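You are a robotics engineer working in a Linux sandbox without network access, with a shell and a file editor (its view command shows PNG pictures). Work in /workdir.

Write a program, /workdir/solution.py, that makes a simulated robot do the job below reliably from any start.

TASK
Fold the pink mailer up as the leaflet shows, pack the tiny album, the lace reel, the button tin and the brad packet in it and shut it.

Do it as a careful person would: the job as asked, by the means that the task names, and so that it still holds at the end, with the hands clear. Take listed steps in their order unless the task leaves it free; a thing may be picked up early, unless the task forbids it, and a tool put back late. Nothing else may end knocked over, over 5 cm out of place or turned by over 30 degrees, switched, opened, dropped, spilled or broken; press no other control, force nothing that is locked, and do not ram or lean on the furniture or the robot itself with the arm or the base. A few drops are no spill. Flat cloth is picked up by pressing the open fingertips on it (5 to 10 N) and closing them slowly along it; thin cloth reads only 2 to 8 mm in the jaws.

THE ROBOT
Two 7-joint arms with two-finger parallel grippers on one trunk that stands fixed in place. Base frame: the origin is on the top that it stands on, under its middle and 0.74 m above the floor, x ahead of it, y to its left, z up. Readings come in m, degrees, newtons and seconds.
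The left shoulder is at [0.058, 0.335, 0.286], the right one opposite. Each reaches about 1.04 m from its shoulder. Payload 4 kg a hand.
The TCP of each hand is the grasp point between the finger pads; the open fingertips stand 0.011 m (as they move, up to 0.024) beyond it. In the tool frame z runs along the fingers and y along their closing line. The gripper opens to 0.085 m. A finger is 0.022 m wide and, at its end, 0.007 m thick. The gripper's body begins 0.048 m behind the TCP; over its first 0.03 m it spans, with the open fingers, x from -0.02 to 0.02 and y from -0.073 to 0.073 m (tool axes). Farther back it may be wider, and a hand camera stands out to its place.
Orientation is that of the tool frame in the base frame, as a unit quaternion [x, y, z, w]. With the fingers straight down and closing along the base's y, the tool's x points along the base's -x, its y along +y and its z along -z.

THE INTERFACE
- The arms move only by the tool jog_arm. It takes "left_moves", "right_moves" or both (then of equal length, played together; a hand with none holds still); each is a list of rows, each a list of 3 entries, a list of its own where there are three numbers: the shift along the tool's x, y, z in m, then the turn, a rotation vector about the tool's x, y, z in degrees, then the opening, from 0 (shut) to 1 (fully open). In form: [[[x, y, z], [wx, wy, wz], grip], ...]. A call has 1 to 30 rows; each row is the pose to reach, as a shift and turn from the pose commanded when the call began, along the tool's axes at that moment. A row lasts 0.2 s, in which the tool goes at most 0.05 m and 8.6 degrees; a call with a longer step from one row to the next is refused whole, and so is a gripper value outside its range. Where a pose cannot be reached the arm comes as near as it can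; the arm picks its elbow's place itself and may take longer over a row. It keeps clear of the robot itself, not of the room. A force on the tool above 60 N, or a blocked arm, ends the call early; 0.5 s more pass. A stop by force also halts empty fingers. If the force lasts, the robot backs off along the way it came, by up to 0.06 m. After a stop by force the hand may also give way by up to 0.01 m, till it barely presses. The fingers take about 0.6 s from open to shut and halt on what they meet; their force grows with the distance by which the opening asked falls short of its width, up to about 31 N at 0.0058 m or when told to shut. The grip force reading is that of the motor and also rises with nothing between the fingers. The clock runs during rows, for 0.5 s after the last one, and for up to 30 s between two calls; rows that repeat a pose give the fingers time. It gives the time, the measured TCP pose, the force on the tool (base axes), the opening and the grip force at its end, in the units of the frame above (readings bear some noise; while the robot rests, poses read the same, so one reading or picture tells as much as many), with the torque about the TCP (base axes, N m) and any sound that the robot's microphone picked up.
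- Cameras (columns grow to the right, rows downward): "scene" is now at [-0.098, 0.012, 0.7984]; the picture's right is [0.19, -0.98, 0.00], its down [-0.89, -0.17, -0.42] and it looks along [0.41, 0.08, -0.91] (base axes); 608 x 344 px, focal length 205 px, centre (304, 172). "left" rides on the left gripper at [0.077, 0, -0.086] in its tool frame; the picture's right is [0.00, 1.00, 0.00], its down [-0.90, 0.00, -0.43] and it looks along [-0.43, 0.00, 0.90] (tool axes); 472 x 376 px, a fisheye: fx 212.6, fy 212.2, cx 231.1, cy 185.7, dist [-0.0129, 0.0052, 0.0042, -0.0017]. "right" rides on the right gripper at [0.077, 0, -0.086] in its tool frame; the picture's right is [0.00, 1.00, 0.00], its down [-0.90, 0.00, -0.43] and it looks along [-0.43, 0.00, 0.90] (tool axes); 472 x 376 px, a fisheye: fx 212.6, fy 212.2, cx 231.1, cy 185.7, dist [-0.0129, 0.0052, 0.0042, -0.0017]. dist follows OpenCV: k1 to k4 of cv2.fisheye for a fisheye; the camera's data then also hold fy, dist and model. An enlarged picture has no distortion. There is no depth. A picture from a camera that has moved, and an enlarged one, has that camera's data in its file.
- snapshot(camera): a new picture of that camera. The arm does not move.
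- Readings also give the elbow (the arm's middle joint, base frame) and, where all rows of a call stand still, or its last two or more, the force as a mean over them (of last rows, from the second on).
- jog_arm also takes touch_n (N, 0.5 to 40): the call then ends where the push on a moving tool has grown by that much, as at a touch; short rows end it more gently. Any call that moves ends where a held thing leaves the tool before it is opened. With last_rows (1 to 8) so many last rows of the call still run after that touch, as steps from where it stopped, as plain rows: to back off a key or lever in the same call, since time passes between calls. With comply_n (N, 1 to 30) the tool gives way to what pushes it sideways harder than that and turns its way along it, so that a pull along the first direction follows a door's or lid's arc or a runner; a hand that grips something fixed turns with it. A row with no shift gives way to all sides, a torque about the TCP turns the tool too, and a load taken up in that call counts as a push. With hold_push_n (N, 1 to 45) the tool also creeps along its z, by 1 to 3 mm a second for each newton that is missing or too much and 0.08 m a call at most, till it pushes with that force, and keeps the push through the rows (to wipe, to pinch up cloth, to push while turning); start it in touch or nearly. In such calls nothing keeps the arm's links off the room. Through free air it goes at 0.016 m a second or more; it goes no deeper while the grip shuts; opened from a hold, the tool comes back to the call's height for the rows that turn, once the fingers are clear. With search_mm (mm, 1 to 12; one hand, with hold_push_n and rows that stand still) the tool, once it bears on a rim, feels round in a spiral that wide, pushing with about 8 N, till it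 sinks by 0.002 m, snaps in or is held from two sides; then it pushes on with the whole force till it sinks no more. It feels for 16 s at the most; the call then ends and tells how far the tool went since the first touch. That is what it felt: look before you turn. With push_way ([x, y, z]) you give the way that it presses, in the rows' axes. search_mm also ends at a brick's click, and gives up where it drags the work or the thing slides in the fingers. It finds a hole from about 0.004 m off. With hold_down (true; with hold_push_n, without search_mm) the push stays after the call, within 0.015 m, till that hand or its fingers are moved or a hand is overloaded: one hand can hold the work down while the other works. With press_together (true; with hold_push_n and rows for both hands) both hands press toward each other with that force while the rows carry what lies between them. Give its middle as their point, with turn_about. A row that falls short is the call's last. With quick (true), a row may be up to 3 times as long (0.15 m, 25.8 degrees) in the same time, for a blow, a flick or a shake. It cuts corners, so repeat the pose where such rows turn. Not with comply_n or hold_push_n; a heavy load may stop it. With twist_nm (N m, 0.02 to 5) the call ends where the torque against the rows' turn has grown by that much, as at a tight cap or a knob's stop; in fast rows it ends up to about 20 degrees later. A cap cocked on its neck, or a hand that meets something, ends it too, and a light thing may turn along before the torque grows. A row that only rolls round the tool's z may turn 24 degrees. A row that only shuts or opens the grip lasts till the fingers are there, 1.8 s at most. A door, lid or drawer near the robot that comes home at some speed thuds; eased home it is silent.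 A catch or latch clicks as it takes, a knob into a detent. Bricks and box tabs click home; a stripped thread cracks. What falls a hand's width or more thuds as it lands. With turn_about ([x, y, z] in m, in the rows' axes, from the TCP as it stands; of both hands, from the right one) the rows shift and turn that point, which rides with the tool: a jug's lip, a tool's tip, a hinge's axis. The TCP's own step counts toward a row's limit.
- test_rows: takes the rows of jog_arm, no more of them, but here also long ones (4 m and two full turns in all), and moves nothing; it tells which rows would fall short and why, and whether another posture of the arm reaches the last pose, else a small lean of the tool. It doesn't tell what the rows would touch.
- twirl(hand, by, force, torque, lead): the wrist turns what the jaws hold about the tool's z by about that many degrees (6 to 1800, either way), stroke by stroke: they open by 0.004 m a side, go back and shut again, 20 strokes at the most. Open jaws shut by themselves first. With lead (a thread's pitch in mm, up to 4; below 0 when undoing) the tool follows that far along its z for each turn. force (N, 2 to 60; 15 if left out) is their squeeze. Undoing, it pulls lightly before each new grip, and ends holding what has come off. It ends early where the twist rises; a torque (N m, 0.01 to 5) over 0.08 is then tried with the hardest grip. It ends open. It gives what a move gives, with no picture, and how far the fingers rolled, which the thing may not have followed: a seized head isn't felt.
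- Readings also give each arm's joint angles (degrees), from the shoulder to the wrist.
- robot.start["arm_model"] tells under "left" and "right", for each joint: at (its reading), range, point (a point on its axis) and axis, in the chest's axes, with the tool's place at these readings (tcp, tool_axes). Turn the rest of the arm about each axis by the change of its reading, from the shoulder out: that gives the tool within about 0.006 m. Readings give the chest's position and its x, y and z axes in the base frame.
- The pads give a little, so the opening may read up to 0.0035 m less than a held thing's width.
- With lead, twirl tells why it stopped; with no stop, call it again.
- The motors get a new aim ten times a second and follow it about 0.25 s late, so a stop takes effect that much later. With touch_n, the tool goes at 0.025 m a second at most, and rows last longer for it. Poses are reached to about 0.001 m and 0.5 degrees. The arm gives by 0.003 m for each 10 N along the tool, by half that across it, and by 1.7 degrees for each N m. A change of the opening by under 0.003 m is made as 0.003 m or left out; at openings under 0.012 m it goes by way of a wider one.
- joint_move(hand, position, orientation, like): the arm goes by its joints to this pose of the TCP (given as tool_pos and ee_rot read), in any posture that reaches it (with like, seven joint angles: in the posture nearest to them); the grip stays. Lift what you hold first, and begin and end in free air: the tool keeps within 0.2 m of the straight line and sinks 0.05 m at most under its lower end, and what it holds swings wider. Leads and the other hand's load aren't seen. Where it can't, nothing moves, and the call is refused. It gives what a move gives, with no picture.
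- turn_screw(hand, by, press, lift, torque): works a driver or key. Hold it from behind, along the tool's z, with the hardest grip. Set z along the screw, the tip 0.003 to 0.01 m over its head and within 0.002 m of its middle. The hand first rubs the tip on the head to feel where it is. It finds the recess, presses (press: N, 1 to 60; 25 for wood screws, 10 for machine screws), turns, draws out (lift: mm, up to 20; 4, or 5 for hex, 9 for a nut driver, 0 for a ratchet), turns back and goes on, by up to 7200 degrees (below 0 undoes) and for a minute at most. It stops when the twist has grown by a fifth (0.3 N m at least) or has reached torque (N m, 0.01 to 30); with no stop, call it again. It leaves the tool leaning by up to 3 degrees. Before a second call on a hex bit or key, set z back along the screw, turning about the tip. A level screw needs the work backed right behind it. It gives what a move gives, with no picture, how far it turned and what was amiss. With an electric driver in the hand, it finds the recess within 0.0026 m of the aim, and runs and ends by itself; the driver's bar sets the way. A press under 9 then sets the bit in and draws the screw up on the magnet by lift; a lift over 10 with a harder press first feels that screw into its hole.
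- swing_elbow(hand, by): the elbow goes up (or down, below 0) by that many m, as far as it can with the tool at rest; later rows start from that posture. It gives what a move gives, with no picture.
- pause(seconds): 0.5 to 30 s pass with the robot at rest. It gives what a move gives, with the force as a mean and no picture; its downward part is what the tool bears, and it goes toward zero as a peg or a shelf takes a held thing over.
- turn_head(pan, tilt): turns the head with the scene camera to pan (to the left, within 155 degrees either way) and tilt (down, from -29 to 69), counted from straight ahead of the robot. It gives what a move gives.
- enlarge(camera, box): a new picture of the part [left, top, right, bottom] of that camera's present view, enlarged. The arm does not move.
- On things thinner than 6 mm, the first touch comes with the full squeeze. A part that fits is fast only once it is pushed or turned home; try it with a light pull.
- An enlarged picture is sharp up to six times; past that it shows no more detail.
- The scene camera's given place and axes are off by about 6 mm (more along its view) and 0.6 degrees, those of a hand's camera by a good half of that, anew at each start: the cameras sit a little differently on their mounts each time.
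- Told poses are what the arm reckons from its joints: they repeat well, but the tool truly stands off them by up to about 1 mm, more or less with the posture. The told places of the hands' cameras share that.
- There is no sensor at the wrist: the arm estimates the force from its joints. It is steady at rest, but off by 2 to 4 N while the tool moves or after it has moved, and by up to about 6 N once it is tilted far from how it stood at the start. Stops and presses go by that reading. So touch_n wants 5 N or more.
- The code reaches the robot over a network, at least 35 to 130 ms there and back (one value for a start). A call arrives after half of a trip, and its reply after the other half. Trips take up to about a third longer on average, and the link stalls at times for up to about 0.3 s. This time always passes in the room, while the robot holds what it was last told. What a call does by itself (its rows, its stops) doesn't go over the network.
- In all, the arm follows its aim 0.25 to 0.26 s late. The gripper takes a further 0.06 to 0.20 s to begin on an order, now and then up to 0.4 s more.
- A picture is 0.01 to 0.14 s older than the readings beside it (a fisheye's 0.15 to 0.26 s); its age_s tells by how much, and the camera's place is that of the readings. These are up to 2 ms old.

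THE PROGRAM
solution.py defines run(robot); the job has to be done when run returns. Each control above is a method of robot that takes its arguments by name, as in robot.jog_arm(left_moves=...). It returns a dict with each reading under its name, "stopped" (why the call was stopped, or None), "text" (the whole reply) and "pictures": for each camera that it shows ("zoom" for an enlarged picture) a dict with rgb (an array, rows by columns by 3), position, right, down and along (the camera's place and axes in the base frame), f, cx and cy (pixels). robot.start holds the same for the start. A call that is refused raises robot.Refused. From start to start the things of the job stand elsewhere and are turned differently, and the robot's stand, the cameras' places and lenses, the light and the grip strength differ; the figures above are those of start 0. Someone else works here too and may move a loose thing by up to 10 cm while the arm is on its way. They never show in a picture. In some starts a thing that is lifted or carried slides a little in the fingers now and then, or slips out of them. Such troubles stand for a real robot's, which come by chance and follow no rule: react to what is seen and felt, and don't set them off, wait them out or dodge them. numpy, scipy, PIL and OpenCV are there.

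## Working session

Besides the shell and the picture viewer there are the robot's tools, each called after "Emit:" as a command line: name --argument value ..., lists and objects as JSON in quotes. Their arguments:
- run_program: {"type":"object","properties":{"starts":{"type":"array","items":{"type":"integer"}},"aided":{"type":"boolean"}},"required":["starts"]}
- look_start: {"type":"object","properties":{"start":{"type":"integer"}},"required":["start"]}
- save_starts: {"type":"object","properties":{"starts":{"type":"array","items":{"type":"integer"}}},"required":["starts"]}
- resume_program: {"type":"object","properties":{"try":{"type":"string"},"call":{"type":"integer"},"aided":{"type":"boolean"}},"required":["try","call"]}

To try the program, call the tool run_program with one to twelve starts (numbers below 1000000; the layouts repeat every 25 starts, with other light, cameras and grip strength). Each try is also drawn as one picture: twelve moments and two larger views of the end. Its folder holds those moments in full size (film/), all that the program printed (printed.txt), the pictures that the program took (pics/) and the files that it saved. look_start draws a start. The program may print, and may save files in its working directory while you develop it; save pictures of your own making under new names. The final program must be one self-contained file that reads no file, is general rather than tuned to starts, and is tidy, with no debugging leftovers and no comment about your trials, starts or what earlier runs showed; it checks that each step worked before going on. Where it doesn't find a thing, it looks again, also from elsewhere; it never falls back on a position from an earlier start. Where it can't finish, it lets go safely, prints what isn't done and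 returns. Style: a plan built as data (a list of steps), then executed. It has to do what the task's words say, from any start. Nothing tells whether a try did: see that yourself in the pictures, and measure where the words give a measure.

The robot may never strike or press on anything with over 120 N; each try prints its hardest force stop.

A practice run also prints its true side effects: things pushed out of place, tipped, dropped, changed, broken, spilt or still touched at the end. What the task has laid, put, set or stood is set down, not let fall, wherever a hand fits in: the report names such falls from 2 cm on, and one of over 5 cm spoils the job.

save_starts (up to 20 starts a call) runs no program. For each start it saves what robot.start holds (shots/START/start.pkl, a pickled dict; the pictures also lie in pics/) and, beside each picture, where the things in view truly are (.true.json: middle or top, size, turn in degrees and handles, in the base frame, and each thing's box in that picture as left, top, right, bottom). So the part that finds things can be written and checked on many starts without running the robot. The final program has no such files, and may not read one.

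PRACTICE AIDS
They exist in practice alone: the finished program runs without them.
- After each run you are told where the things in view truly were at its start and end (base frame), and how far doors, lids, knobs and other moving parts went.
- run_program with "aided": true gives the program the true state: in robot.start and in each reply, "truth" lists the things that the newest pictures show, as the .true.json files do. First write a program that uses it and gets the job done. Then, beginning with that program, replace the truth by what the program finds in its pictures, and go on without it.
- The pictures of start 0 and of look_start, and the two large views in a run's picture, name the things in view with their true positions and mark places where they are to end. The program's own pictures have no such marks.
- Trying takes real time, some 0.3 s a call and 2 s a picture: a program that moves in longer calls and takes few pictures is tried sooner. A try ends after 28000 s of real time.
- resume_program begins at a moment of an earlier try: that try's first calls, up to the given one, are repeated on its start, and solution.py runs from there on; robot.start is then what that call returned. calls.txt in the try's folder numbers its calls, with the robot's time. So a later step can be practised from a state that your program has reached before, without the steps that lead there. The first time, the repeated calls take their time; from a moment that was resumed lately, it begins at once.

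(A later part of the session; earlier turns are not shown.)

```bash
cd /workdir; cat src/a_basics.py src/b_arm.py src/c_mailer.py
```

```text
"""Folds the pink mailer, packs the four goods into it and shuts it.

Lengths are in mm and angles in degrees, except at the robot's interface. The mailer's own frame has its
origin under the middle of its floor, x along the front wall, y toward the lid and z up.
"""
import contextlib
import functools
import itertools
from dataclasses import dataclass, field

import cv2
import numpy as np
from scipy import ndimage, sparse
from scipy.sparse.csgraph import dijkstra
from scipy.spatial import cKDTree
from scipy.spatial.transform import Rotation

X, Y, UP = np.eye(3)
SIDES = {-1: "left", 1: "right"}


class GiveUp(Exception):
    """The job cannot be finished; the text says why."""


# ---------------------------------------------------------------- geometry

def vec(*parts):
    return np.array(parts, float)


def norm(v):
    return np.sqrt(np.einsum("...i,...i", v, v))


def unit(v):
    return v / np.maximum(norm(v), 1e-9)[..., None]


def sin(a):
    return np.sin(np.radians(a))


def cos(a):
    return np.cos(np.radians(a))


def heading(v):
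    return np.degrees(np.arctan2(v[..., 1], v[..., 0]))


def toward(a):
    return np.stack([cos(a), sin(a), 0 * np.asarray(a)], -1)


def wrap(a):
    return (a + 180) % 360 - 180


def turn(axis, angle):
    return Rotation.from_rotvec(unit(axis) * np.radians(angle)).as_matrix()


def span(a, b, step):
    """Values from a to b, both included, at most one step apart."""
    return np.linspace(a, b, int(np.ceil(abs(b - a) / step)) + 1)


def grid(*axes):
    return np.stack(np.meshgrid(*axes, indexing="ij"), -1)


def plane(xs, ys, z=0.0):
    return grid(xs, ys, [z])[:, :, 0]


def arc(hinge, out, angle, radius):
    """A point of a flap that lay along `out` and has risen by this angle."""
    return hinge + radius * (out * cos(angle) + UP * sin(angle))


def carry(place, points):
    """Points of a thing in the base frame; its place is (x, y, yaw), or an array of such."""
    place, points = np.asarray(place, float), np.asarray(points, float)
    x, y, yaw = (place[..., i].reshape(place.shape[:-1] + (1,) * (points.ndim - 1)) for i in range(3))
    c, s = cos(yaw), sin(yaw)
    u, v = points[..., 0], points[..., 1]
    return np.stack([x + c * u - s * v, y + s * u + c * v, points[..., 2] + 0 * x], -1)


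def uncarry(place, points):
    return (points - place * vec(1, 1, 0)) @ turn(UP, place[2])


def finger_reach(gap):
    """How far the fingertips stand beyond the TCP."""
    return 24.0 - 0.935 * (56.9 - np.sqrt(57.1 ** 2 - (gap / 2 - 4.9) ** 2))


@dataclass
class Pose:
    """A hand's TCP, its axes and the gap between its fingers."""
    p: np.ndarray
    R: np.ndarray
    gap: float

    def shifted(self, d):
        return Pose(self.p + d, self.R, self.gap)

    def opened(self, gap):
        return Pose(self.p, self.R, gap)

    def at(self, place):
        return Pose(carry(place, self.p), turn(UP, place[2]) @ self.R, self.gap)

    @property
    def tip(self):
        return self.p + self.R[:, 2] * finger_reach(self.gap)


def aimed(tip, fingers, camera, gap=0.0):
    """The pose with the fingertips' middle at tip, the fingers along one way and the camera toward another."""
    z = unit(fingers)
    x = unit(camera - z * (camera @ z))
    return Pose(tip - z * finger_reach(gap), np.column_stack([x, np.cross(z, x), z]), gap)


def tool(tip, camera, gap=0.0, lean=0 * X, pad=None, back=0.0):
    """A hand that points down, with its body leaning toward `lean` by the angle that is its length.

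    With `pad`, the point given is not the middle but on the finger that lies that way: on its pad, or `back` behind it.
    """
    tilt = turn(np.cross(UP, lean), norm(lean))
    pose = aimed(np.asarray(tip, float), tilt @ -UP, tilt @ camera, gap)
    if pad is None:
        return pose
    return pose.shifted(-pose.R[:, 1] * np.sign(pose.R[:, 1] @ pad) * (gap / 2 + back))


def touching(pose, normal):
    """Draws shut fingers back from a surface through their tips' middle, till they just touch it."""
    return pose.shifted(normal * (abs(normal @ pose.R[:, :2]) @ (11, 8)))


def rows_through(start, path, step=48.0):
    """Poses along a path that are near enough to each other for one row each."""
    rows = []
    for a, b in zip([start] + path, path):
        swing = Rotation.from_matrix(a.R.T @ b.R).as_rotvec()
        n = max(1, int(np.ceil(max(norm(b.p - a.p) / step, np.degrees(norm(swing)) / 8.0) - 1e-6)))
        rows += [Pose(a.p + (b.p - a.p) * t, a.R @ Rotation.from_rotvec(swing * t).as_matrix(), b.gap)
                 for t in np.arange(1, n + 1) / n]
    return rows


# ---------------------------------------------------------------- the arms

HANDS = ("left", "right")
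OTHER = {"left": "right", "right": "left"}
SHOULDER = {"left": vec(60, 330, 286), "right": vec(60, -330, 286)}
MIRROR = {"left": vec(-1, 1, 1, 1, 1, 1, 1), "right": vec(1, 1, -1, 1, -1, 1, -1)}
JOINT_LIMIT = vec(175, 126, 175, 145, 175, 117, 175)
UPPER_ARM, FOREARM, HAND = 421.0, 314.0, 309.5
FULL_GAP = 85.0
PARKED = {"left": vec(-15, 0, 0, 95, 0, 70, 0), "right": vec(-15, 0, 0, 95, 0, 70, 0)}

# Balls (x, y, z, radius) that fill a hand, in its tool frame, and the robot's fixed parts, in the base frame.
HAND_BALLS = np.array([(0, 0, 8, 14), (0, 0, -20, 24), (0, 46, -52, 22), (0, -46, -52, 22), (0, 0, -70, 30),
                       (-38, 0, -98, 24), (79, 0, -98, 24), (52, 24, -152, 26), (52, -24, -152, 26),
                       (0, 0, -120, 40), (0, 0, -180, 44), (0, 0, -245, 46), (0, 0, -HAND, 54)], float)
ARM_RADII = np.r_[HAND_BALLS[:, 3], 46, 44, 46, 58, 52, 50, 50]
TRUNK_BALLS = np.array([(10 - z / 4, 0, z, 48 - z / 25) for z in range(40, 760, 60)] + [(-120, 0, 820, 90)], float)
BASE_BALLS = {hand: np.array([(60, SHOULDER[hand][1], z, 55) for z in (40, 100, 160, 220, 286)], float) for hand in HANDS}


def elbow_for(hand, wrist, swivel=0.0):
    """The elbow's place, swung this far from the top about the line from shoulder to wrist."""
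    line = wrist - SHOULDER[hand]
    reach, way = norm(line)[..., None], unit(line)
    along = np.clip((UPPER_ARM ** 2 - FOREARM ** 2 + reach ** 2) / (2 * reach), 1 - UPPER_ARM, UPPER_ARM - 1)
    top = unit(UP - way * way[..., 2:])
    side = top * cos(swivel) + np.cross(way, top) * sin(swivel)
    return SHOULDER[hand] + way * along + side * np.sqrt(UPPER_ARM ** 2 - along ** 2)


def euler_zyz(R, flip):
    a, b, c = np.degrees([np.arctan2(R[1, 2], R[0, 2]), np.arccos(np.clip(R[2, 2], -1, 1)), np.arctan2(R[2, 1], -R[2, 0])])
    return wrap(vec(a + 180, -b, c + 180) if flip else vec(a, b, c))


def joints_for(hand, pose, swivel=0.0, flip=False):
    wrist = pose.p - pose.R[:, 2] * HAND
    elbow = elbow_for(hand, wrist, swivel)
    upper, fore = unit(elbow - SHOULDER[hand]), unit(wrist - elbow)
    hinge = unit(np.cross(upper, fore))
    shoulder, forearm = (np.column_stack([np.cross(hinge, link), hinge, link]) for link in (upper, fore))
    first = min(euler_zyz(shoulder, False), euler_zyz(shoulder, True), key=lambda a: abs(a[2]))
    last = euler_zyz(forearm.T @ pose.R * [-1, -1, 1], flip)
    return np.r_[first, np.degrees(np.arccos(upper @ fore)), last] * MIRROR[hand]


def postures_for(hand, pose):
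    return np.array([joints_for(hand, pose, swivel, flip) for flip in (False, True) for swivel in range(-60, 61, 15)])


def chain(hand, joints):
    """The places of the joints and the TCP, the joints' axes and the tool's axes, for arrays of joint angles."""
    c, s = (f(joints * MIRROR[hand])[..., None] for f in (cos, sin))
    x, y, z, p = (np.broadcast_to(v, joints.shape[:-1] + (3,)) for v in (X, Y, UP, SHOULDER[hand]))
    places, axes = [p], []
    for i, link in enumerate((0, 0, UPPER_ARM, 0, FOREARM, 0, HAND)):
        ci, si = c[..., i, :], s[..., i, :]
        axes.append((y if i % 2 else z) * MIRROR[hand][i])
        if i % 2:
            z, x = ci * z + si * x, ci * x - si * z
        else:
            x, y = ci * x + si * y, ci * y - si * x
        places.append(places[-1] + z * link)
    return np.stack(places, -2), np.stack(axes, -2), np.stack([-x, -y, z], -1)


def follow(hand, joints, rows):
    """The joint angles (posture, row, joint) as the robot jogs through rows with the least joint motion."""
    track = []
    for pose in rows:
        for share in (0.5, 1, 1):
            places, axes, R = chain(hand, joints)
            miss = np.c_[(pose.p - places[:, 7]) / 1000, Rotation.from_matrix(pose.R @ R.transpose(0, 2, 1)).as_rotvec()]
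            Jt = np.concatenate([np.cross(axes, places[:, 7:] - places[:, :7]) / 1000, axes], -1)
            push = np.linalg.solve(Jt.transpose(0, 2, 1) @ Jt + 1e-4 * np.eye(6), miss[..., None] * share)
            joints = joints + np.degrees(Jt @ push)[..., 0]
        track.append(joints)
    return np.stack(track, 1)


def arm_balls(hand, joints):
    """The middles of the balls, of sizes ARM_RADII, that fill an arm."""
    places, _, R = chain(hand, joints)
    elbow, wrist, tcp = (places[..., i, None, :] for i in (3, 5, 7))
    return np.concatenate([tcp + np.einsum("...ij,nj->...ni", R, HAND_BALLS[:, :3]),
                           wrist + (elbow - wrist) * vec(0.25, 0.5, 0.75, 1)[:, None],
                           elbow + (SHOULDER[hand] - elbow) * vec(0.2, 0.45, 0.7)[:, None]], -2)


def gaps(middles, radii, others, other_radii):
    """The least gap between two sets of balls; leading axes broadcast."""
    return (norm(middles[..., :, None, :] - others[..., None, :, :]) - radii[:, None] - other_radii).min((-1, -2))


def self_room(hand, joints):
    """How far an arm is from its joints' stops (3 mm a degree) and from the robot's fixed parts."""
    balls = arm_balls(hand, joints)
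    fixed, own = np.r_[TRUNK_BALLS, BASE_BALLS[OTHER[hand]]], BASE_BALLS[hand]
    return np.min([3 * (JOINT_LIMIT - abs(joints)).min(-1), 3 * (abs(joints[..., 3]) - 20),
                   gaps(balls, ARM_RADII, fixed[:, :3], fixed[:, 3]),
                   gaps(balls[..., :-5, :], ARM_RADII[:-5], own[:, :3], own[:, 3])], 0)


def posture_unease(joints):
    """A small cost for a swung elbow and a turned-over wrist, which make the ways there long."""
    return abs(joints[..., 2]) / 10 + np.maximum(abs(joints[..., 4]) - 80, 0) / 6


def rough_arm(hand, tcp, fingers):
    """For arrays of TCPs and finger directions: a quick self_room with the elbow on top, and balls of 48 mm along the arm."""
    wrist = tcp - fingers * HAND
    elbow = elbow_for(hand, wrist)
    reach = norm(wrist - SHOULDER[hand])
    bend = np.degrees(np.arccos(np.clip((unit(wrist - elbow) * fingers).sum(-1), -1, 1)))
    balls = np.stack([tcp - fingers * 170, wrist, (wrist + elbow) / 2, elbow], -2)
    posts = [norm(balls[..., :3, :2]).min(-1) - 98] + [norm(balls[..., :2, :2] - s[:2]).min(-1) - 110 for s in SHOULDER.values()]
    return np.min([reach - 250, 2 * (718 - reach), 3 * (116 - bend)] + posts, 0), balls


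# ---------------------------------------------------------------- the mailer

CARD = 3.0


def both_halves(half):
    return half + [(-x, y) for x, y in half[::-1]]


def make_panels():
    """For each panel: the panel it hangs on, a point of its crease, the way it lies from there, and its flat outline."""
    panels = {
        "floor": (None, (0, 0), Y, both_halves([(108.4, -66.5), (108.4, 66.5)])),
        "front wall": ("floor", (0, -66.5), -Y,
                       both_halves([(106.5, -66.5), (106.5, -131.5), (11, -131.5), (8, -124), (1, -121)])),
        "back wall": ("floor", (0, 66.5), Y, both_halves([(106.5, 66.5), (106.5, 131.5)])),
        "lid": ("back wall", (0, 131.5), Y, both_halves([(98.5, 131.5), (98.5, 262)])),
        "tuck": ("lid", (0, 261.2), Y, both_halves([(93, 261.2), (93, 300), (90, 311), (82, 318.5), (71, 321.5)])),
    }
    ear = [(105, 69.5), (165, 69.5), (168.3, 73), (168.3, 113.5), (144, 127), (105, 130)]
    wing = [(97, 134), (107, 136), (117, 140.5), (129, 151), (141, 166.5), (153.7, 189.5), (153.7, 236), (97, 256.5)]
    for s, side in SIDES.items():
        for name, parent, crease, outline in (
                ("front ear", "front wall", 105, [(x, -y) for x, y in ear]),
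                ("back ear", "back wall", 105, ear),
                ("outer wall", "floor", 108.4, [(108.4, -68), (173.2, -68), (173.2, 68), (108.4, 68)]),
                ("wall top", side + " outer wall", 173.2, [(173.2, -64), (180, -64), (180, 64), (173.2, 64)]),
                ("inner wall", side + " wall top", 180, [(180, -64), (244.5, -61), (244.5, 61), (180, 64)]),
                ("wing", "lid", 97, wing)):
            panels[f"{side} {name}"] = (parent, (s * crease, 0), s * X, [(s * x, y) for x, y in outline])
    return panels


def rim_of(outline, step=7.0):
    """Points along an outline, counter-clockwise, with their outward directions; corners have none."""
    corners = np.c_[outline, np.zeros(len(outline))]
    if np.cross(corners, np.roll(corners, -1, 0))[:, 2].sum() < 0:
        corners = corners[::-1]
    points, outward = [], []
    for a, b in zip(corners, np.roll(corners, -1, 0)):
        for t in span(0, 1, step / norm(b - a))[:-1]:
            points.append(a + (b - a) * t)
            outward.append(np.cross(unit(b - a), UP) * (t > 0))
    return np.array(points), np.array(outward)


def face_of(outline, step=18.0):
    """Points spread over the inside of an outline."""
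    outline = np.float32(outline)
    points = plane(*(span(a + 3, b - 3, step) for a, b in zip(outline.min(0), outline.max(0)))).reshape(-1, 3)
    return points[[cv2.pointPolygonTest(outline, (x, y), True) > 2 for x, y, _ in points]]


PANELS = make_panels()
RIMS = {name: rim_of(panel[3]) for name, panel in PANELS.items()}
FACES = {name: face_of(panel[3]) for name, panel in PANELS.items()}
FLAT = dict.fromkeys(PANELS, 0.0)


def folded(angles):
    """For each panel the turn and shift that bring its flat points to their place in the mailer's frame."""
    frames = {None: (np.eye(3), UP * CARD / 2)}
    for name, (parent, crease, out, _) in PANELS.items():
        R, t = frames[parent]
        fold, crease = turn(np.cross(out, UP), angles[name]), vec(*crease, 0)
        frames[name] = (R @ fold, t + R @ (crease - fold @ crease))
    del frames[None]
    return frames


def cloud(angles, names=PANELS):
    """Points all over the named panels, in the mailer's frame."""
    return np.concatenate([FACES[name] @ R.T + t for name, (R, t) in folded(angles).items() if name in names])


def outline_cloud(angles):
    return np.concatenate([RIMS[name][0][::4] @ R.T + t for name, (R, t) in folded(angles).items()])
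```

```bash
cd /workdir; cat src/f_strokes.py
```

```text
# ---------------------------------------------------------------- strokes, in the mailer's frame
# Each begins and ends in free air. s is the side that the hand works from: -1 left, 1 right.
# A crease springs back by about half, so flaps are folded far past their place and held there a moment.

@dataclass
class Move:
    poses: list
    step: float = 48.0      # the longest way in a row
    dwell: float = 0.0      # seconds of rest afterwards
    until: float = 0.0      # if given, the move ends once the hand bears down with this force


def hook(crease, out, length, camera, end, slant=0 * X):
    """Presses a pad on the cut edge of a flat flap and lifts it by that, so that it stays off the table."""
    def at(angle, beyond, z=0.0):
        tip = arc(crease, out, angle, length + beyond) + UP * (z + 11 * sin(norm(slant)))
        return tool(tip, camera, 40, out * 8 + slant, pad=out)

    return [Move([at(0, 12, 60), at(0, 7, 6)]), Move([at(0, 6, 2), at(0, 6)], 3),
            Move([at(0, -11)] * 2 + [at(a, -11) for a in span(5, end, 5)], 5),
            Move([at(a, -11) for a in span(end, 60, 10)] + [at(55, 12), at(50, 32), at(50, 32, 40)], 20)]


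def push_front_wall(s, x, aside, outward, start, end, dwell):
    def at(angle, radius=50):
        lean = s * X * aside - Y * max(outward, np.interp(angle, [60, 130], [22, 0]))
        normal = arc(0 * X, -Y, angle - 90, 1)
        return touching(tool(arc(vec(s * x, -66.5, 1.5), -Y, angle, radius) + normal * 1.5, s * X, 0, lean), normal)

    outside = at(start).shifted(-Y * 25)
    return [Move([outside.shifted(UP * 70), outside]), Move([at(a) for a in span(start, end, 10)], 20, dwell),
            Move([at(a) for a in span(end, 70, 15)] + [at(70, 100)])]


def push_back_wall(s, start, end, dwell, leave):
    """Comes in from the side, under the lid where it hangs over the table's edge, and sweeps it up clear of the wing."""
    def at(angle):
        up, back = arc(0 * X, Y, angle, 1), arc(0 * X, Y, angle - 90, 1)
        rise, tilt = np.interp(angle, [0, 45, 100, 150], [0, 18, 35, 20]), np.interp(angle, [0, 45, 90, 150], [-22, 10, 25, 62])
        body = (s * X * cos(rise) + up * sin(rise)) * cos(tilt) + back * sin(tilt)
        touch = vec(s * 80, 66.5, 1.5) + up * np.interp(angle, [25, 90, 125], [155, 100, 52]) + back * 1.5
        return touching(aimed(touch, -body, back), back)

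    before, after = at(start).shifted(s * X * 100), at(leave).shifted(s * X * 100)
    return [Move([before.shifted(UP * max(20, 60 - before.tip[2])), before]),
            Move([at(a) for a in span(start, end, 8)], dwell=dwell),
            Move([at(a) for a in span(end, leave, 10)] + [after, after.shifted(UP * 30 + s * X * 20)])]


def swing(s, w, angle):
    """For a flap on an upright crease of the front (w = -1) or back (1): the way it points and the way it moves."""
    return s * X * cos(angle) - w * Y * sin(angle), -s * X * sin(angle) - w * Y * cos(angle)


def fold_ear(s, w):
    """The hand turns with the ear, so that its flat side passes the lid and the other ear."""
    def at(angle, radius=42, z=14):
        along, ahead = swing(s, w, angle)
        if w > 0:
            lean = s * X * np.interp(angle, [0, 60, 150], [45, 40, 16]) - Y * np.interp(angle, [0, 90, 150], [0, 10, 20])
            z += np.interp(angle, [40, 120], [18, 0])
        else:
            lean = s * X * 8 - ahead * 10
        camera = swing(s, 1, np.interp(angle, [0, 90], [0, 90]))[0]
        return touching(tool(vec(s * 105, w * 66.5, z) + along * radius - ahead * 2, camera, 0, lean), -ahead)

    start, entry = (-40, [at(-40, 110, 70), at(-40, 110)]) if w > 0 else (-68, [at(-68, 42, 105)])
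    return [Move(entry + [at(a) for a in span(start, 155, 15)], dwell=3),
            Move([at(a) for a in span(155, 60, 15)] + [at(60, 42, 60), at(60, 60, 100)])]


def roll_side_wall(s):
    """Stands the side up, rolls its inner wall over the ears, and presses the ridge with the palm so the tabs click."""
    out = s * X

    def lift(angle):
        lean = out * np.interp(angle, [30, 100], [45, 22]) - Y * np.interp(angle, [20, 70], [0, 6])
        return tool(arc(vec(s * 108.4, -18, 0), out, angle, 112), -Y, 0, lean, pad=-out, back=9)

    def roll(angle, gap):
        touch = arc(vec(s * 105, -18, 70), out, angle, 45) + arc(0 * X, out, angle - 90, 3)
        lean = out * np.interp(angle, [90, 180, 230], [25, 5, 0]) - Y * 6
        return tool(touch, -Y, gap, lean, pad=-out, back=9 * np.clip(2 * sin(angle), 0, 1))

    def squeeze(gap, z, x=110.5):
        return tool(vec(s * x, -18, z), -Y, gap, -Y * 6, pad=out)

    def press(gap, z):
        return tool(vec(s * 105, 5, z), -Y, gap, -Y * 36)

    outside = lift(8.3).shifted(out * 45)
    rolling = ((140, 0), (155, 10), (160, 35), (165, 62), (185, 62), (200, 60), (215, 54), (228, 46))
    return [Move([outside.shifted(UP * 60), outside]),
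            Move([lift(a) for a in span(8.3, 105, 7)], 22),
            Move([roll(*state) for state in rolling], 10),
            Move([squeeze(36, 31), squeeze(28, 28), squeeze(20, 26)] + [squeeze(14, 25, 112)] * 2 + [press(14, 28)], dwell=0.5),
            Move([press(8, 28)] * 4 + [press(8, 10)], 4),
            Move([press(8, z) for z in span(7, -14, 3)], until=44),
            Move([press(8, 15)] + [press(30, 25)] * 3 + [press(30, 110)])]


def on_lid(lid, from_tuck=0.0):
    """A point on the lid's middle line, this far short of the tuck's crease; the lid stands upright at 0 and is shut at 90."""
    return vec(0, 66.5, 66.5) + lid_way(lid) * (129.7 - from_tuck)


def lid_way(angle):
    return UP * cos(angle) - Y * sin(angle)


def bend_tuck(s):
    """Pinches the tuck from the side and twists it about its crease."""
    def at(angle, gap, beside=0):
        return aimed(on_lid(-3) + lid_way(angle) * 30 + s * X * (64 + beside), -s * X, -lid_way(angle), gap)

    return [Move([at(0, 40, 70), at(0, 40)] + [at(0, 0)] * 4 + [at(a, 0) for a in span(0, 122, 7)]),
            Move([at(a, 0) for a in span(122, 65, 7)] + [at(65, 30)] * 3 + [at(65, 30, 110)])]


def fold_wing(s):
    def at(angle, radius=44):
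        along, ahead = swing(s, 1, angle)
        lean = s * X * np.interp(angle, [0, 90], [30, 45]) - Y * np.interp(angle, [0, 90, 150], [0, 10, 30])
        return tool(vec(s * 97, 66.5, 132) + along * radius - ahead * 13, s * X, 0, lean)

    return [Move([at(-45, 110)] + [at(a) for a in span(-45, 176, 12)], dwell=4),
            Move([at(a) for a in span(176, 60, 12)] + [at(60, 100)])]


def shut_lid(s):
    """Tips the lid forward, straddles its corner to bend the tuck behind the front wall, and pushes it home."""
    def rear_pad(lid, from_tuck, gap, lean):
        return tool(on_lid(lid, from_tuck) + lid_way(lid - 90) * 1.5 - s * X * 25, s * X, gap, Y * lean, pad=Y)

    def straddle(lid, tuck, on_tuck):
        rear = on_lid(lid, 45) + lid_way(lid - 90) * 1.5
        front = on_lid(lid) + lid_way(lid + tuck) * on_tuck + lid_way(lid + tuck - 90) * 1.5
        lean = np.degrees(np.arctan2(rear[2] - front[2], rear[1] - front[1]))
        return tool((rear + front) / 2 - s * X * 25, s * X, norm(rear - front), -Y * lean)

    first, last = rear_pad(-16, 25, 85, 20), rear_pad(93, 30, 65, 8)
    return [Move([first.shifted(UP * 95), first]),
            Move([rear_pad(a, 25, 85, 20) for a in span(-16, 32, 6)], 15),
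            Move([straddle(32, 63, 45)], 8),
            Move([straddle(a, 63, 42) for a in span(32, 45, 5)]
                 + [straddle(45, a, np.interp(a, [60, 110], [42, 33])) for a in span(63, 110, 5)], 15),
            Move([straddle(a, 110, 33) for a in span(50, 73, 5)]
                 + [rear_pad(72, 45, 56, -10), rear_pad(72, 40, 65, 0)] + [rear_pad(a, 30, 65, 8) for a in span(73, 93, 5)], 6),
            Move([last.shifted(UP * 100)], 25)]


def pinch_front_wall(s, lean, gap, z=0.0):
    return tool(vec(s * 35, -66.5, 33 + z), s * X, gap, s * X * lean)


@functools.cache
def holders(x, y, ways, leans):
    """Shut fingers just over flat card, to hold the mailer down, leaning these ways by these angles."""
    return [touching(tool(vec(x, y, CARD + 1), toward(way), 0, toward(way) * lean), UP) for lean in leans for way in ways]


def wall_holder(s, camera):
    """The lower pad of a slanted hand just over a finished side wall."""
    return tool(vec(s * 106, 0, 71), camera, 35, s * X * 55, pad=-s * X)


def set_in(slot, camera, lean, gap, z=0.0):
    """The grip on a good that lies at its slot, or this far over it."""
    return tool(vec(*slot, CARD + GRIP_HEIGHT + z), camera, gap, -Y * lean)


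# ---------------------------------------------------------------- the plan

@dataclass
class Way:
    """One way to do a step: a stroke, the poses in which the other hand may hold, and what it needs of the table."""
    moves: list
    holders: list = field(default_factory=list)
    on_table: list = field(default_factory=list)
    off_table: list = field(default_factory=list)
    grip: tuple = None

    @property
    def poses(self):
        return [pose for move in self.moves for pose in move.poses]


@dataclass
class Step:
    """A fold is done once its panel stands at `least` degrees, from which it may then sag by `slack`.

    A packing step is done once its good lies in the mailer.
    """
    name: str
    ways: list
    panel: str = None
    least: float = 0.0
    leaves: dict = field(default_factory=dict)
    slack: float = 8.0
    good: str = None
    needed: bool = True


def make_plan(first):
    """The steps in the leaflet's order; `first` is the side that goes first."""
    both = (first, -first)

    def near_back(s):
        return holders(s * 45, 50, (90, 45, 135, 0, 180), (16, 33))

    def inside(s, x=52, y=-8):
        return holders(s * x, y, (90 - s * 90,), (10, 22))

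    @functools.cache
    def on_wall(s):
        return [wall_holder(s, Y), wall_holder(s, -Y)]

    def beyond_edge(s):
        return [(s * 70, 130), (s * 280, 130)]

    def ears(wall, angle):
        return {f"{side} {wall} ear": angle for side in SIDES.values()}

    front_pushes = ((60, 15, 0), (60, 10, 25), (50, 35, 12), (10, 0, 0), (10, 0, 28))
    plan = [
        Step("hook the front wall up",
             [Way(hook(vec(s * 45, -66.5, 0), -Y, 65, c * X, 110), near_back(s)) for s in both for c in both],
             "front wall", 36, {"front wall": 52}),
        Step("fold the front wall",
             [Way(push_front_wall(-s, *push, 30, 172, 5), near_back(s)) for push in front_pushes for s in both],
             "front wall", 82, {"front wall": 92, **ears("front", -40)}, 25),
        Step("lift the back wall",
             [Way(push_back_wall(s, -18, 100, 0, 15), inside(-s, 30, -10), [], beyond_edge(s)) for s in both], "back wall", 28, {"back wall": 42}),
        Step("fold the back wall",
             [Way(push_back_wall(s, 10, 158, 22, 60), holders(-s * 212, 0, (90 + s * 90, 90, -90), (8, 25)),
                  [(-s * 212, 20)], beyond_edge(s)) for s in both],
             "back wall", 82, {"back wall": 90, "lid": -3, **ears("back", -12)}, 25),
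    ]
    for s in both:
        for w, wall in ((1, "back"), (-1, "front")):
            ear = f"{SIDES[s]} {wall} ear"
            plan.append(Step(f"fold the {ear} in", [Way(fold_ear(s, w), inside(-s))], ear, 62, {ear: 88}))
    plan += [
        Step("square the front wall", [Way(push_front_wall(s, 60, 15, 0, 60, 102, 0.5), inside(-s)) for s in both],
             "front wall", 86, {"front wall": 90}, needed=False),
    ]
    for s in both:
        outer, top, inner = (f"{SIDES[s]} {part}" for part in ("outer wall", "wall top", "inner wall"))
        flap = [(s * 244, 0)]
        plan += [
            Step(f"hook the {inner} up", [Way(hook(vec(s * 176.6, 0, 0), s * X, 68, -Y, 60), inside(-s), flap)], inner, 14, {inner: 24}),
            Step(f"roll the {SIDES[s]} side in", [Way(roll_side_wall(s), inside(-s))], outer, 84, {outer: 90, top: 90, inner: 90}),
        ]
    for name, good in GOODS.items():
        stops = ((good.slot[0], -45), CARRY_HEIGHT + 10), (good.slot, CARRY_HEIGHT), (good.slot, 0)
        ways = [Way([Move([set_in(spot, c * Y, lean, good.width + 7, z) for spot, z in stops])], grip=(c, lean))
                for c, lean in good.grips]
        plan.append(Step(f"pack the {name}", ways, good=name))
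    plan.append(Step("bend the tuck", [Way(bend_tuck(s), on_wall(-s)) for s in both], "tuck", 50, {"tuck": 63}))
    for s in both:
        wing = f"{SIDES[s]} wing"
        plan.append(Step(f"fold the {wing} in", [Way(fold_wing(s), on_wall(-s))], wing, 83, {wing: 91}))
    plan.append(Step("shut the lid", [Way(shut_lid(s), on_wall(-s)) for s in both], "lid", 86, {"lid": 91, "tuck": 90}))
    return plan
```

```bash
cd /workdir; cat src/d_vision.py src/e_goods.py src/h_zeyes.py
```

```text
# ---------------------------------------------------------------- pictures

PINK = 0.05


class Picture:
    """A picture with its camera. A mount error is a shift and a turn in the camera's own axes."""

    def __init__(self, data, mount, balls):
        self.data, self.mount = data, mount
        self.rgb = cv2.GaussianBlur(data["rgb"].astype(np.float32), (0, 0), 0.7) + 4
        self.pink = self.rgb @ np.float32([1, -2, 1]) / self.rgb.sum(-1)
        self.warm = np.log(self.rgb[..., 0] / self.rgb[..., 2])
        self.eye, axes = self.camera(mount)
        self.clear = np.ones(self.pink.shape, np.float32)
        for middle, radius in zip(balls[:, :3], balls[:, 3]):
            if (middle - self.eye) @ axes[:, 2] > 2 * radius + 25:
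                ring = toward(np.arange(0, 360, 30)) @ aimed(middle, middle - self.eye, axes[:, 0]).R.T
                cv2.fillConvexPoly(self.clear, np.int32(self.pixels(middle + ring * (radius + 8))), 0)

    def camera(self, mount):
        axes = np.column_stack([self.data[k] for k in ("right", "down", "along")])
        return 1000 * np.array(self.data["position"]) + axes @ mount[:3], axes @ turn(mount[3:], norm(mount[3:]))

    def pixels(self, points, mount=None):
        eye, axes = self.camera(self.mount if mount is None else mount)
        d, data = (points - eye) @ axes, self.data
        if "dist" in data:
            angle = np.arctan2(norm(d[..., :2]), d[..., 2])[..., None]
            flat = unit(d[..., :2]) * angle * np.polyval(np.r_[data["dist"][::-1], 1], angle ** 2)
        else:
            flat = d[..., :2] / np.maximum(d[..., 2:], 1)
        return flat * vec(data["f"], data.get("fy", data["f"])) + vec(data["cx"], data["cy"]) - 0.5

    def scale(self, point):
        """Pixels to a mm at this point."""
        return self.data["f"] / norm(point - self.eye)

    def step_down(self, image, pixels, normals, reach):
        """Where the image falls most along each normal, within reach: how far on, and the levels before and after."""
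        offsets = np.arange(-np.ceil(reach) - 3, np.ceil(reach) + 3.1, 0.5)
        line = pixels[:, None] + normals[:, None] * offsets[:, None]
        sideways = normals[:, None, ::-1] * [1, -1]
        profile = np.mean([sample(image, line + sideways * k) for k in (-1.5, 0, 1.5)], 0)
        fall = profile[:, 4:-8] - profile[:, 8:-4]
        i, n = fall[:, 1:-1].argmax(1) + 1, np.arange(len(pixels))
        before, at, after = (fall[n, i + k] for k in (-1, 0, 1))
        nudge = np.clip((after - before) / (2 * np.maximum(2 * at - before - after, 1e-9)), -1, 1)
        return offsets[i + 6] + nudge / 2, profile[n, i], profile[n, i + 12]


def sample(image, pixels):
    """The image's values at these pixels, or 0 outside it."""
    return ndimage.map_coordinates(image, [pixels[..., 1], pixels[..., 0]], order=1)


def solve(residuals, guess, prior, spread):
    """Robust Gauss-Newton steps; residuals are in mm. Returns the values and how uncertain each stays."""
    for _ in range(3):
        r = residuals(guess)
        J = np.column_stack([(residuals(guess + d) - r) / 0.05 for d in 0.05 * np.eye(len(guess))])
        weight = 1 / (1 + (r / max(0.6, 1.5 * np.median(abs(r)))) ** 2) / 4
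        normal = J.T @ (J * weight[:, None]) + np.diag(spread ** -2.0)
        guess = guess - np.linalg.solve(normal, J.T @ (weight * r) + (guess - prior) / spread ** 2)
    return guess, np.sqrt(np.diag(np.linalg.inv(normal)))


# ---------------------------------------------------------------- seeing the mailer

def stencil(outline):
    image = np.zeros((660, 660), np.uint8)
    return cv2.fillPoly(image, [np.int32(np.round(outline)) + 330], 1).astype(bool)


STENCILS = {name: stencil(panel[3]) for name, panel in PANELS.items()}
RIM_PANEL = np.concatenate([[name] * len(RIMS[name][0]) for name in PANELS])


def first_hit(frames, eye, points):
    """How far beyond each point the ray from the eye first meets the card; all in the mailer's frame."""
    nearest = np.full(len(points), np.inf)
    for name, (R, t) in frames.items():
        start, way = (eye - t) @ R, unit(points - eye) @ R
        length = -start[2] / np.where(abs(way[:, 2]) < 1e-6, 1e-6, way[:, 2])
        u, v = np.clip(np.round(start[:2] + way[:, :2] * length[:, None]) + 330, 0, 659).astype(int).T
        nearest = np.where(STENCILS[name][v, u], np.minimum(nearest, length), nearest)
    return nearest - norm(points - eye)


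def rims(frames, eye):
    """The rims of the faces that are turned to the eye, and which way is outward as the eye sees it."""
    points, outward = [], []
    for name, (R, t) in frames.items():
        flat, out = RIMS[name]
        points.append((flat + UP * np.sign((eye - t) @ R[:, 2]) * CARD / 2) @ R.T + t)
        across = unit(np.cross(np.cross(UP, out) @ R.T, points[-1] - eye))
        outward.append(across * np.sign(np.sum(across * (out @ R.T), 1, keepdims=True)))
    return np.concatenate(points), np.concatenate(outward)


def outline_match(picture, place, angles, reach):
    """Finds the pink outline near where it should be.

    Returns a function of place, angles and mount that tells how far off its points are, and the share that was found.
    """
    frames, eye = folded(angles), uncarry(place, picture.eye)
    points, outward = rims(frames, eye)
    free = np.all([np.isinf(first_hit(frames, eye, points + outward * d)) for d in (3, 4 + reach / 2)], 0)
    pixels = picture.pixels(carry(place, points))
    chosen = np.flatnonzero(free & (norm(outward) > 0.5) & (sample(picture.clear, pixels) > 0.5))
    normals = picture.pixels(carry(place, points + outward))[chosen] - pixels[chosen]
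    scale, normals = norm(normals), unit(normals)
    offset, inside, outside = picture.step_down(picture.pink, pixels[chosen], normals, reach * picture.scale(place * vec(1, 1, 0)))
    good = (inside > PINK) & (outside < inside - 0.05) & (abs(offset) < reach * scale + 0.5)
    seen = pixels[chosen] + normals * offset[:, None]

    def misses(place, angles_now=angles, mount=None):
        now = points if angles_now is angles else rims(folded(angles_now), eye)[0]
        return (np.sum((picture.pixels(carry(place, now[chosen]), mount) - seen) * normals, 1) / scale)[good]

    misses.panels, misses.index = RIM_PANEL[chosen][good], chosen[good]
    return misses, good.sum() / max(len(good), 30)


def search_mailer(picture, angles, near=None):
    """The place at which the mailer, so folded, lies most in the pink; anywhere, or within a hand's width of `near`."""
    red, green, blue = cv2.split(picture.rgb)
    pink = np.clip((picture.pink - PINK) / 0.04 + 0.5, 0, 1) * (blue > 0.8 * green) * (red < 2.2 * green)
    pink = np.maximum(pink, 0.5 * (1 - picture.clear))
    points = cloud(angles)

    def best_near(place, reach, swing, step, thin):
        places = place + grid(span(-reach, reach, step), span(-reach, reach, step), span(-swing, swing, step / 2)).reshape(-1, 3)
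        blurred = cv2.GaussianBlur(pink, (0, 0), max(0.5, 0.4 * step * picture.scale(place * vec(1, 1, 0))))
        score = sample(blurred, picture.pixels(carry(places, points[::thin]))).mean(1)
        return score.max(), places[score.argmax()]

    def home_in(place, reach):
        for search in ((reach, 30, 20, 4), (21, 10, 7, 2), (6, 3, 2, 1)):
            score, place = best_near(place, *search)
        return score, place

    if near is not None:
        return home_in(near, 140)[1]
    cells = plane(span(0, 750, 10), span(-600, 600, 10))
    density = ndimage.gaussian_filter(sample(pink * picture.clear, picture.pixels(cells)), 10)
    middle = cells.reshape(-1, 3)[density.argmax()]
    return max((home_in(middle + UP * yaw, 220) for yaw in range(0, 360, 60)), key=lambda found: found[0])[1]


def fit_mounts(looks, cameras):
    """Fits the cameras' mounts to looks at the flat mailer. A look is (rough place, {camera: picture}).

    Returns the mounts and the place in the last look.
    """
    n = len(cameras)
    values = prior = np.r_[np.zeros(6 * n), np.concatenate([place for place, _ in looks])]
    spread = np.r_[np.concatenate([np.repeat([6, 0.6] if c == "scene" else [3.5, 0.35], 3) for c in cameras]),
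                   np.full(3 * len(looks), 50)]

    def unpack(values):
        return dict(zip(cameras, values[:6 * n].reshape(-1, 6))), values[6 * n:].reshape(-1, 3)

    for reach in (22, 12, 6, 3, 2):
        mounts, places = unpack(values)
        matches = []
        for i, (_, pictures) in enumerate(looks):
            for camera, picture in pictures.items():
                picture.mount = mounts[camera]
                matches.append((i, camera, outline_match(picture, places[i], FLAT, reach)[0]))

        def residuals(values):
            mounts, places = unpack(values)
            return np.concatenate([misses(places[i], mount=mounts[camera]) for i, camera, misses in matches])

        values = solve(residuals, values, prior, spread)[0]
    mounts, places = unpack(values)
    return mounts, places[-1]


# ---------------------------------------------------------------- seeing the table

class Table:
    """The table's edge beside the flat mailer, and how far each spot is from the other things on the table."""
    CELL, CORNER = 5.0, vec(-300, -800)

    def __init__(self, picture, place):
        cells = plane(*(c + self.CELL * np.arange(n) for c, n in zip(self.CORNER, (240, 320))))
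        pixels = picture.pixels(cells)
        beyond = ndimage.distance_transform_edt(~np.any(list(STENCILS.values()), 0))
        local = uncarry(place, cells)[..., :2] + 330
        from_mailer = ndimage.map_coordinates(beyond, [local[..., 1], local[..., 0]], order=1, cval=99)
        known = (sample(picture.clear, pixels) > 0.99) & (from_mailer > 8)
        warm = sample(picture.warm, pixels)
        self.tint = np.percentile(warm[known & (from_mailer < 50)], 40)
        wood = warm > max(self.tint, 0.18) + 0.25
        self.find_edge(picture, cells, np.where(wood, 1, -1) * known * (norm(cells - place * vec(1, 1, 0)) < 480))
        shade = np.log(sample(picture.rgb[..., 1], pixels) + 1)
        marked = abs(shade - ndimage.median_filter(shade, 7)) > 0.12
        things = ndimage.binary_opening(wood & known, np.ones((2, 2))) | (marked & ndimage.binary_erosion(known, iterations=2))
        things = ndimage.binary_closing(things & (self.inside(cells) > 12), np.ones((9, 9))) & (from_mailer > 4)
        self.things = ndimage.binary_opening(ndimage.binary_fill_holes(things), np.ones((5, 5)))
        self.free = self.CELL * (ndimage.distance_transform_edt(~self.things) - ndimage.distance_transform_edt(self.things))

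    def find_edge(self, picture, cells, votes):
        best = 0
        for out in toward(np.arange(-180, 180, 1.5)):
            profile = np.bincount(np.int32((cells @ out).ravel() / 5 + 300), votes.ravel(), 600)
            before = np.cumsum(profile) - profile
            contrast = np.maximum(profile.sum() - before, 0) * np.maximum(-before, 0)
            if contrast.max() > best:
                best, self.out, self.offset = contrast.max(), out, 5 * (contrast.argmax() - 300)
        along = np.cross(UP, self.out)
        middle = np.mean(cells[votes != 0] @ along)
        for reach in (14, 6):
            marks = span(middle - 450, middle + 450, 6)
            points = self.out * self.offset + along * marks[:, None]
            pixels = picture.pixels(points)
            normals = picture.pixels(points + self.out) - pixels
            offset, inner, outer = picture.step_down(-picture.warm, pixels, unit(normals), reach * norm(normals).mean())
            good = (inner - outer > 0.25) & (sample(picture.clear, pixels) > 0.5)
            good &= sample(picture.pink, pixels - 8 * normals) < PINK
            if good.sum() < 20:
                raise GiveUp("the table's edge was not found")
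            miss = (offset / norm(normals))[good]
            shift, slope = solve(lambda v: v[0] + v[1] * marks[good] / 100 - miss, vec(0, 0), 0, vec(50, 50))[0]
            self.out, self.offset = unit(self.out - along * slope / 100), self.offset + shift
            along = np.cross(UP, self.out)

    def inside(self, points):
        """How far points lie within the edge."""
        return self.offset - points @ self.out

    def clearance(self, points):
        """How far points lie over the table or beside it."""
        return np.hypot(np.maximum(points[..., 2], 0), np.minimum(self.inside(points), 0))

    def room(self, points):
        """How far points lie from the other things."""
        i, j = np.moveaxis(np.int32((points[..., :2] - self.CORNER) / self.CELL + 0.5), -1, 0)
        return self.free[np.clip(i, 0, self.free.shape[0] - 1), np.clip(j, 0, self.free.shape[1] - 1)]


# ---------------------------------------------------------------- the goods

GRIP_HEIGHT, CARRY_HEIGHT = 9.0, 82.0


@dataclass
class Good:
    """Its size across the grip, along it and up; its slot in the mailer; and the grips (camera side, lean) that fit there."""
    width: float
    length: float
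    height: float
    round: bool
    slot: tuple
    grips: tuple

    def distance(self, points):
        """How far points of its own frame lie outside it, seen from above."""
        if self.round:
            return norm(points[..., :2]) - self.width / 2
        beyond = abs(points[..., :2]) - vec(self.width, self.length) / 2
        return norm(np.maximum(beyond, 0)) + np.minimum(beyond.max(-1), 0)


@dataclass
class Spot:
    """Where a good lies: its place, the height of what it lies on, and whether that is the mailer's floor."""
    place: np.ndarray
    floor: float
    packed: bool = False


BACK_ROW, FRONT_ROW = ((-1, 14), (-1, 30)), ((-1, 6), (1, 10))
GOODS = {
    "tiny album": Good(70, 54, 20, False, (26, 29), BACK_ROW),
    "lace reel": Good(46, 46, 19, True, (-36, -26), FRONT_ROW),
    "button tin": Good(44, 44, 19, True, (36, -26), FRONT_ROW),
    "brad packet": Good(36, 52, 18, False, (-43, 29), BACK_ROW),
}


# ---------------------------------------------------------------- looking

class Eyes:
    """Takes the pictures and keeps the cameras' mount errors."""

    def __init__(self, hands):
        self.hands, self.overview = hands, None
        self.mounts = {camera: np.zeros(6) for camera in ("scene",) + HANDS}

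    def picture(self, data, camera):
        fixed = [TRUNK_BALLS[:7], *BASE_BALLS.values()]
        return Picture(data, self.mounts[camera], np.concatenate([self.hands.balls()] + fixed))

    def snap(self, camera):
        picture = self.picture(self.hands.call("snapshot", camera=camera)["pictures"][camera], camera)
        if camera == "scene":
            self.overview = picture
        return picture

    def zoom(self, points, margin):
        """An enlarged picture, from the head, of these points and so much round them."""
        view = self.overview
        size, pixels = vec(*view.pink.shape[::-1]), view.pixels(points, self.mounts["scene"])
        low, high = pixels.min(0), pixels.max(0)
        half = size * min(np.max(((high - low) / 2 + margin * view.scale(points.mean(0))) / size), 0.5)
        middle = np.clip((low + high) / 2, half, size - half)
        box = [int(v) for v in np.r_[middle - half, middle + half]]
        return self.picture(self.hands.call("enlarge", camera="scene", box=box)["pictures"]["zoom"], "scene")

    def find_blank(self):
        return search_mailer(self.snap("scene"), FLAT)

    def calibrate(self, place, view_from):
        """Looks at the flat mailer from the head and with one hand's camera, turned both ways; returns its place."""
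        def poses_for(hand):
            line = (carry(place, vec(0, 20, 0)) - SHOULDER[hand]) * vec(1, 1, 0)
            ahead, across = unit(line), np.cross(UP, unit(line))
            spot = SHOULDER[hand] * vec(1, 1, 0) + ahead * np.clip(norm(line), 380, 500) + UP * 270
            return [tool(spot + across * side, across * way, FULL_GAP, ahead * -8) for side, way in ((100, 1), (-100, 1), (0, -1))]

        def look(cameras):
            rough = looks[-1][0] if looks else place
            pictures = {c: self.zoom(carry(rough, outline_cloud(FLAT)), 40) if c == "scene" else self.snap(c) for c in cameras}
            looks.append((search_mailer(pictures["scene"], FLAT, rough), pictures))

        hand, looks = max(HANDS, key=lambda h: min(rough_arm(h, p.p, p.R[:, 2])[0] for p in poses_for(h))), []
        for pose in poses_for(hand):
            view_from(hand, pose)
            look(("scene", hand))
        view_from(hand, None)
        look(("scene",))
        mounts, place = fit_mounts(looks, ("scene", hand))
        self.mounts.update(mounts)
        return place

    def hides(self, hand, place, angles, panels):
        """Whether an arm hides much of these panels, or of the floor, from the head."""
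        balls, eye = self.hands.balls([hand]), self.overview.eye
        for name in panels + ["floor"]:
            rays = unit(carry(place, cloud(angles, [name])) - eye)
            if np.mean((norm(np.cross(rays[:, None], balls[:, :3] - eye)) < balls[:, 3] + 10).any(1)) > 0.15:
                return True
        return False

    def track(self, place, angles, step=None, anywhere=False):
        pass

    def find_goods(self, table, known=None, mailer=None):
        pass
```

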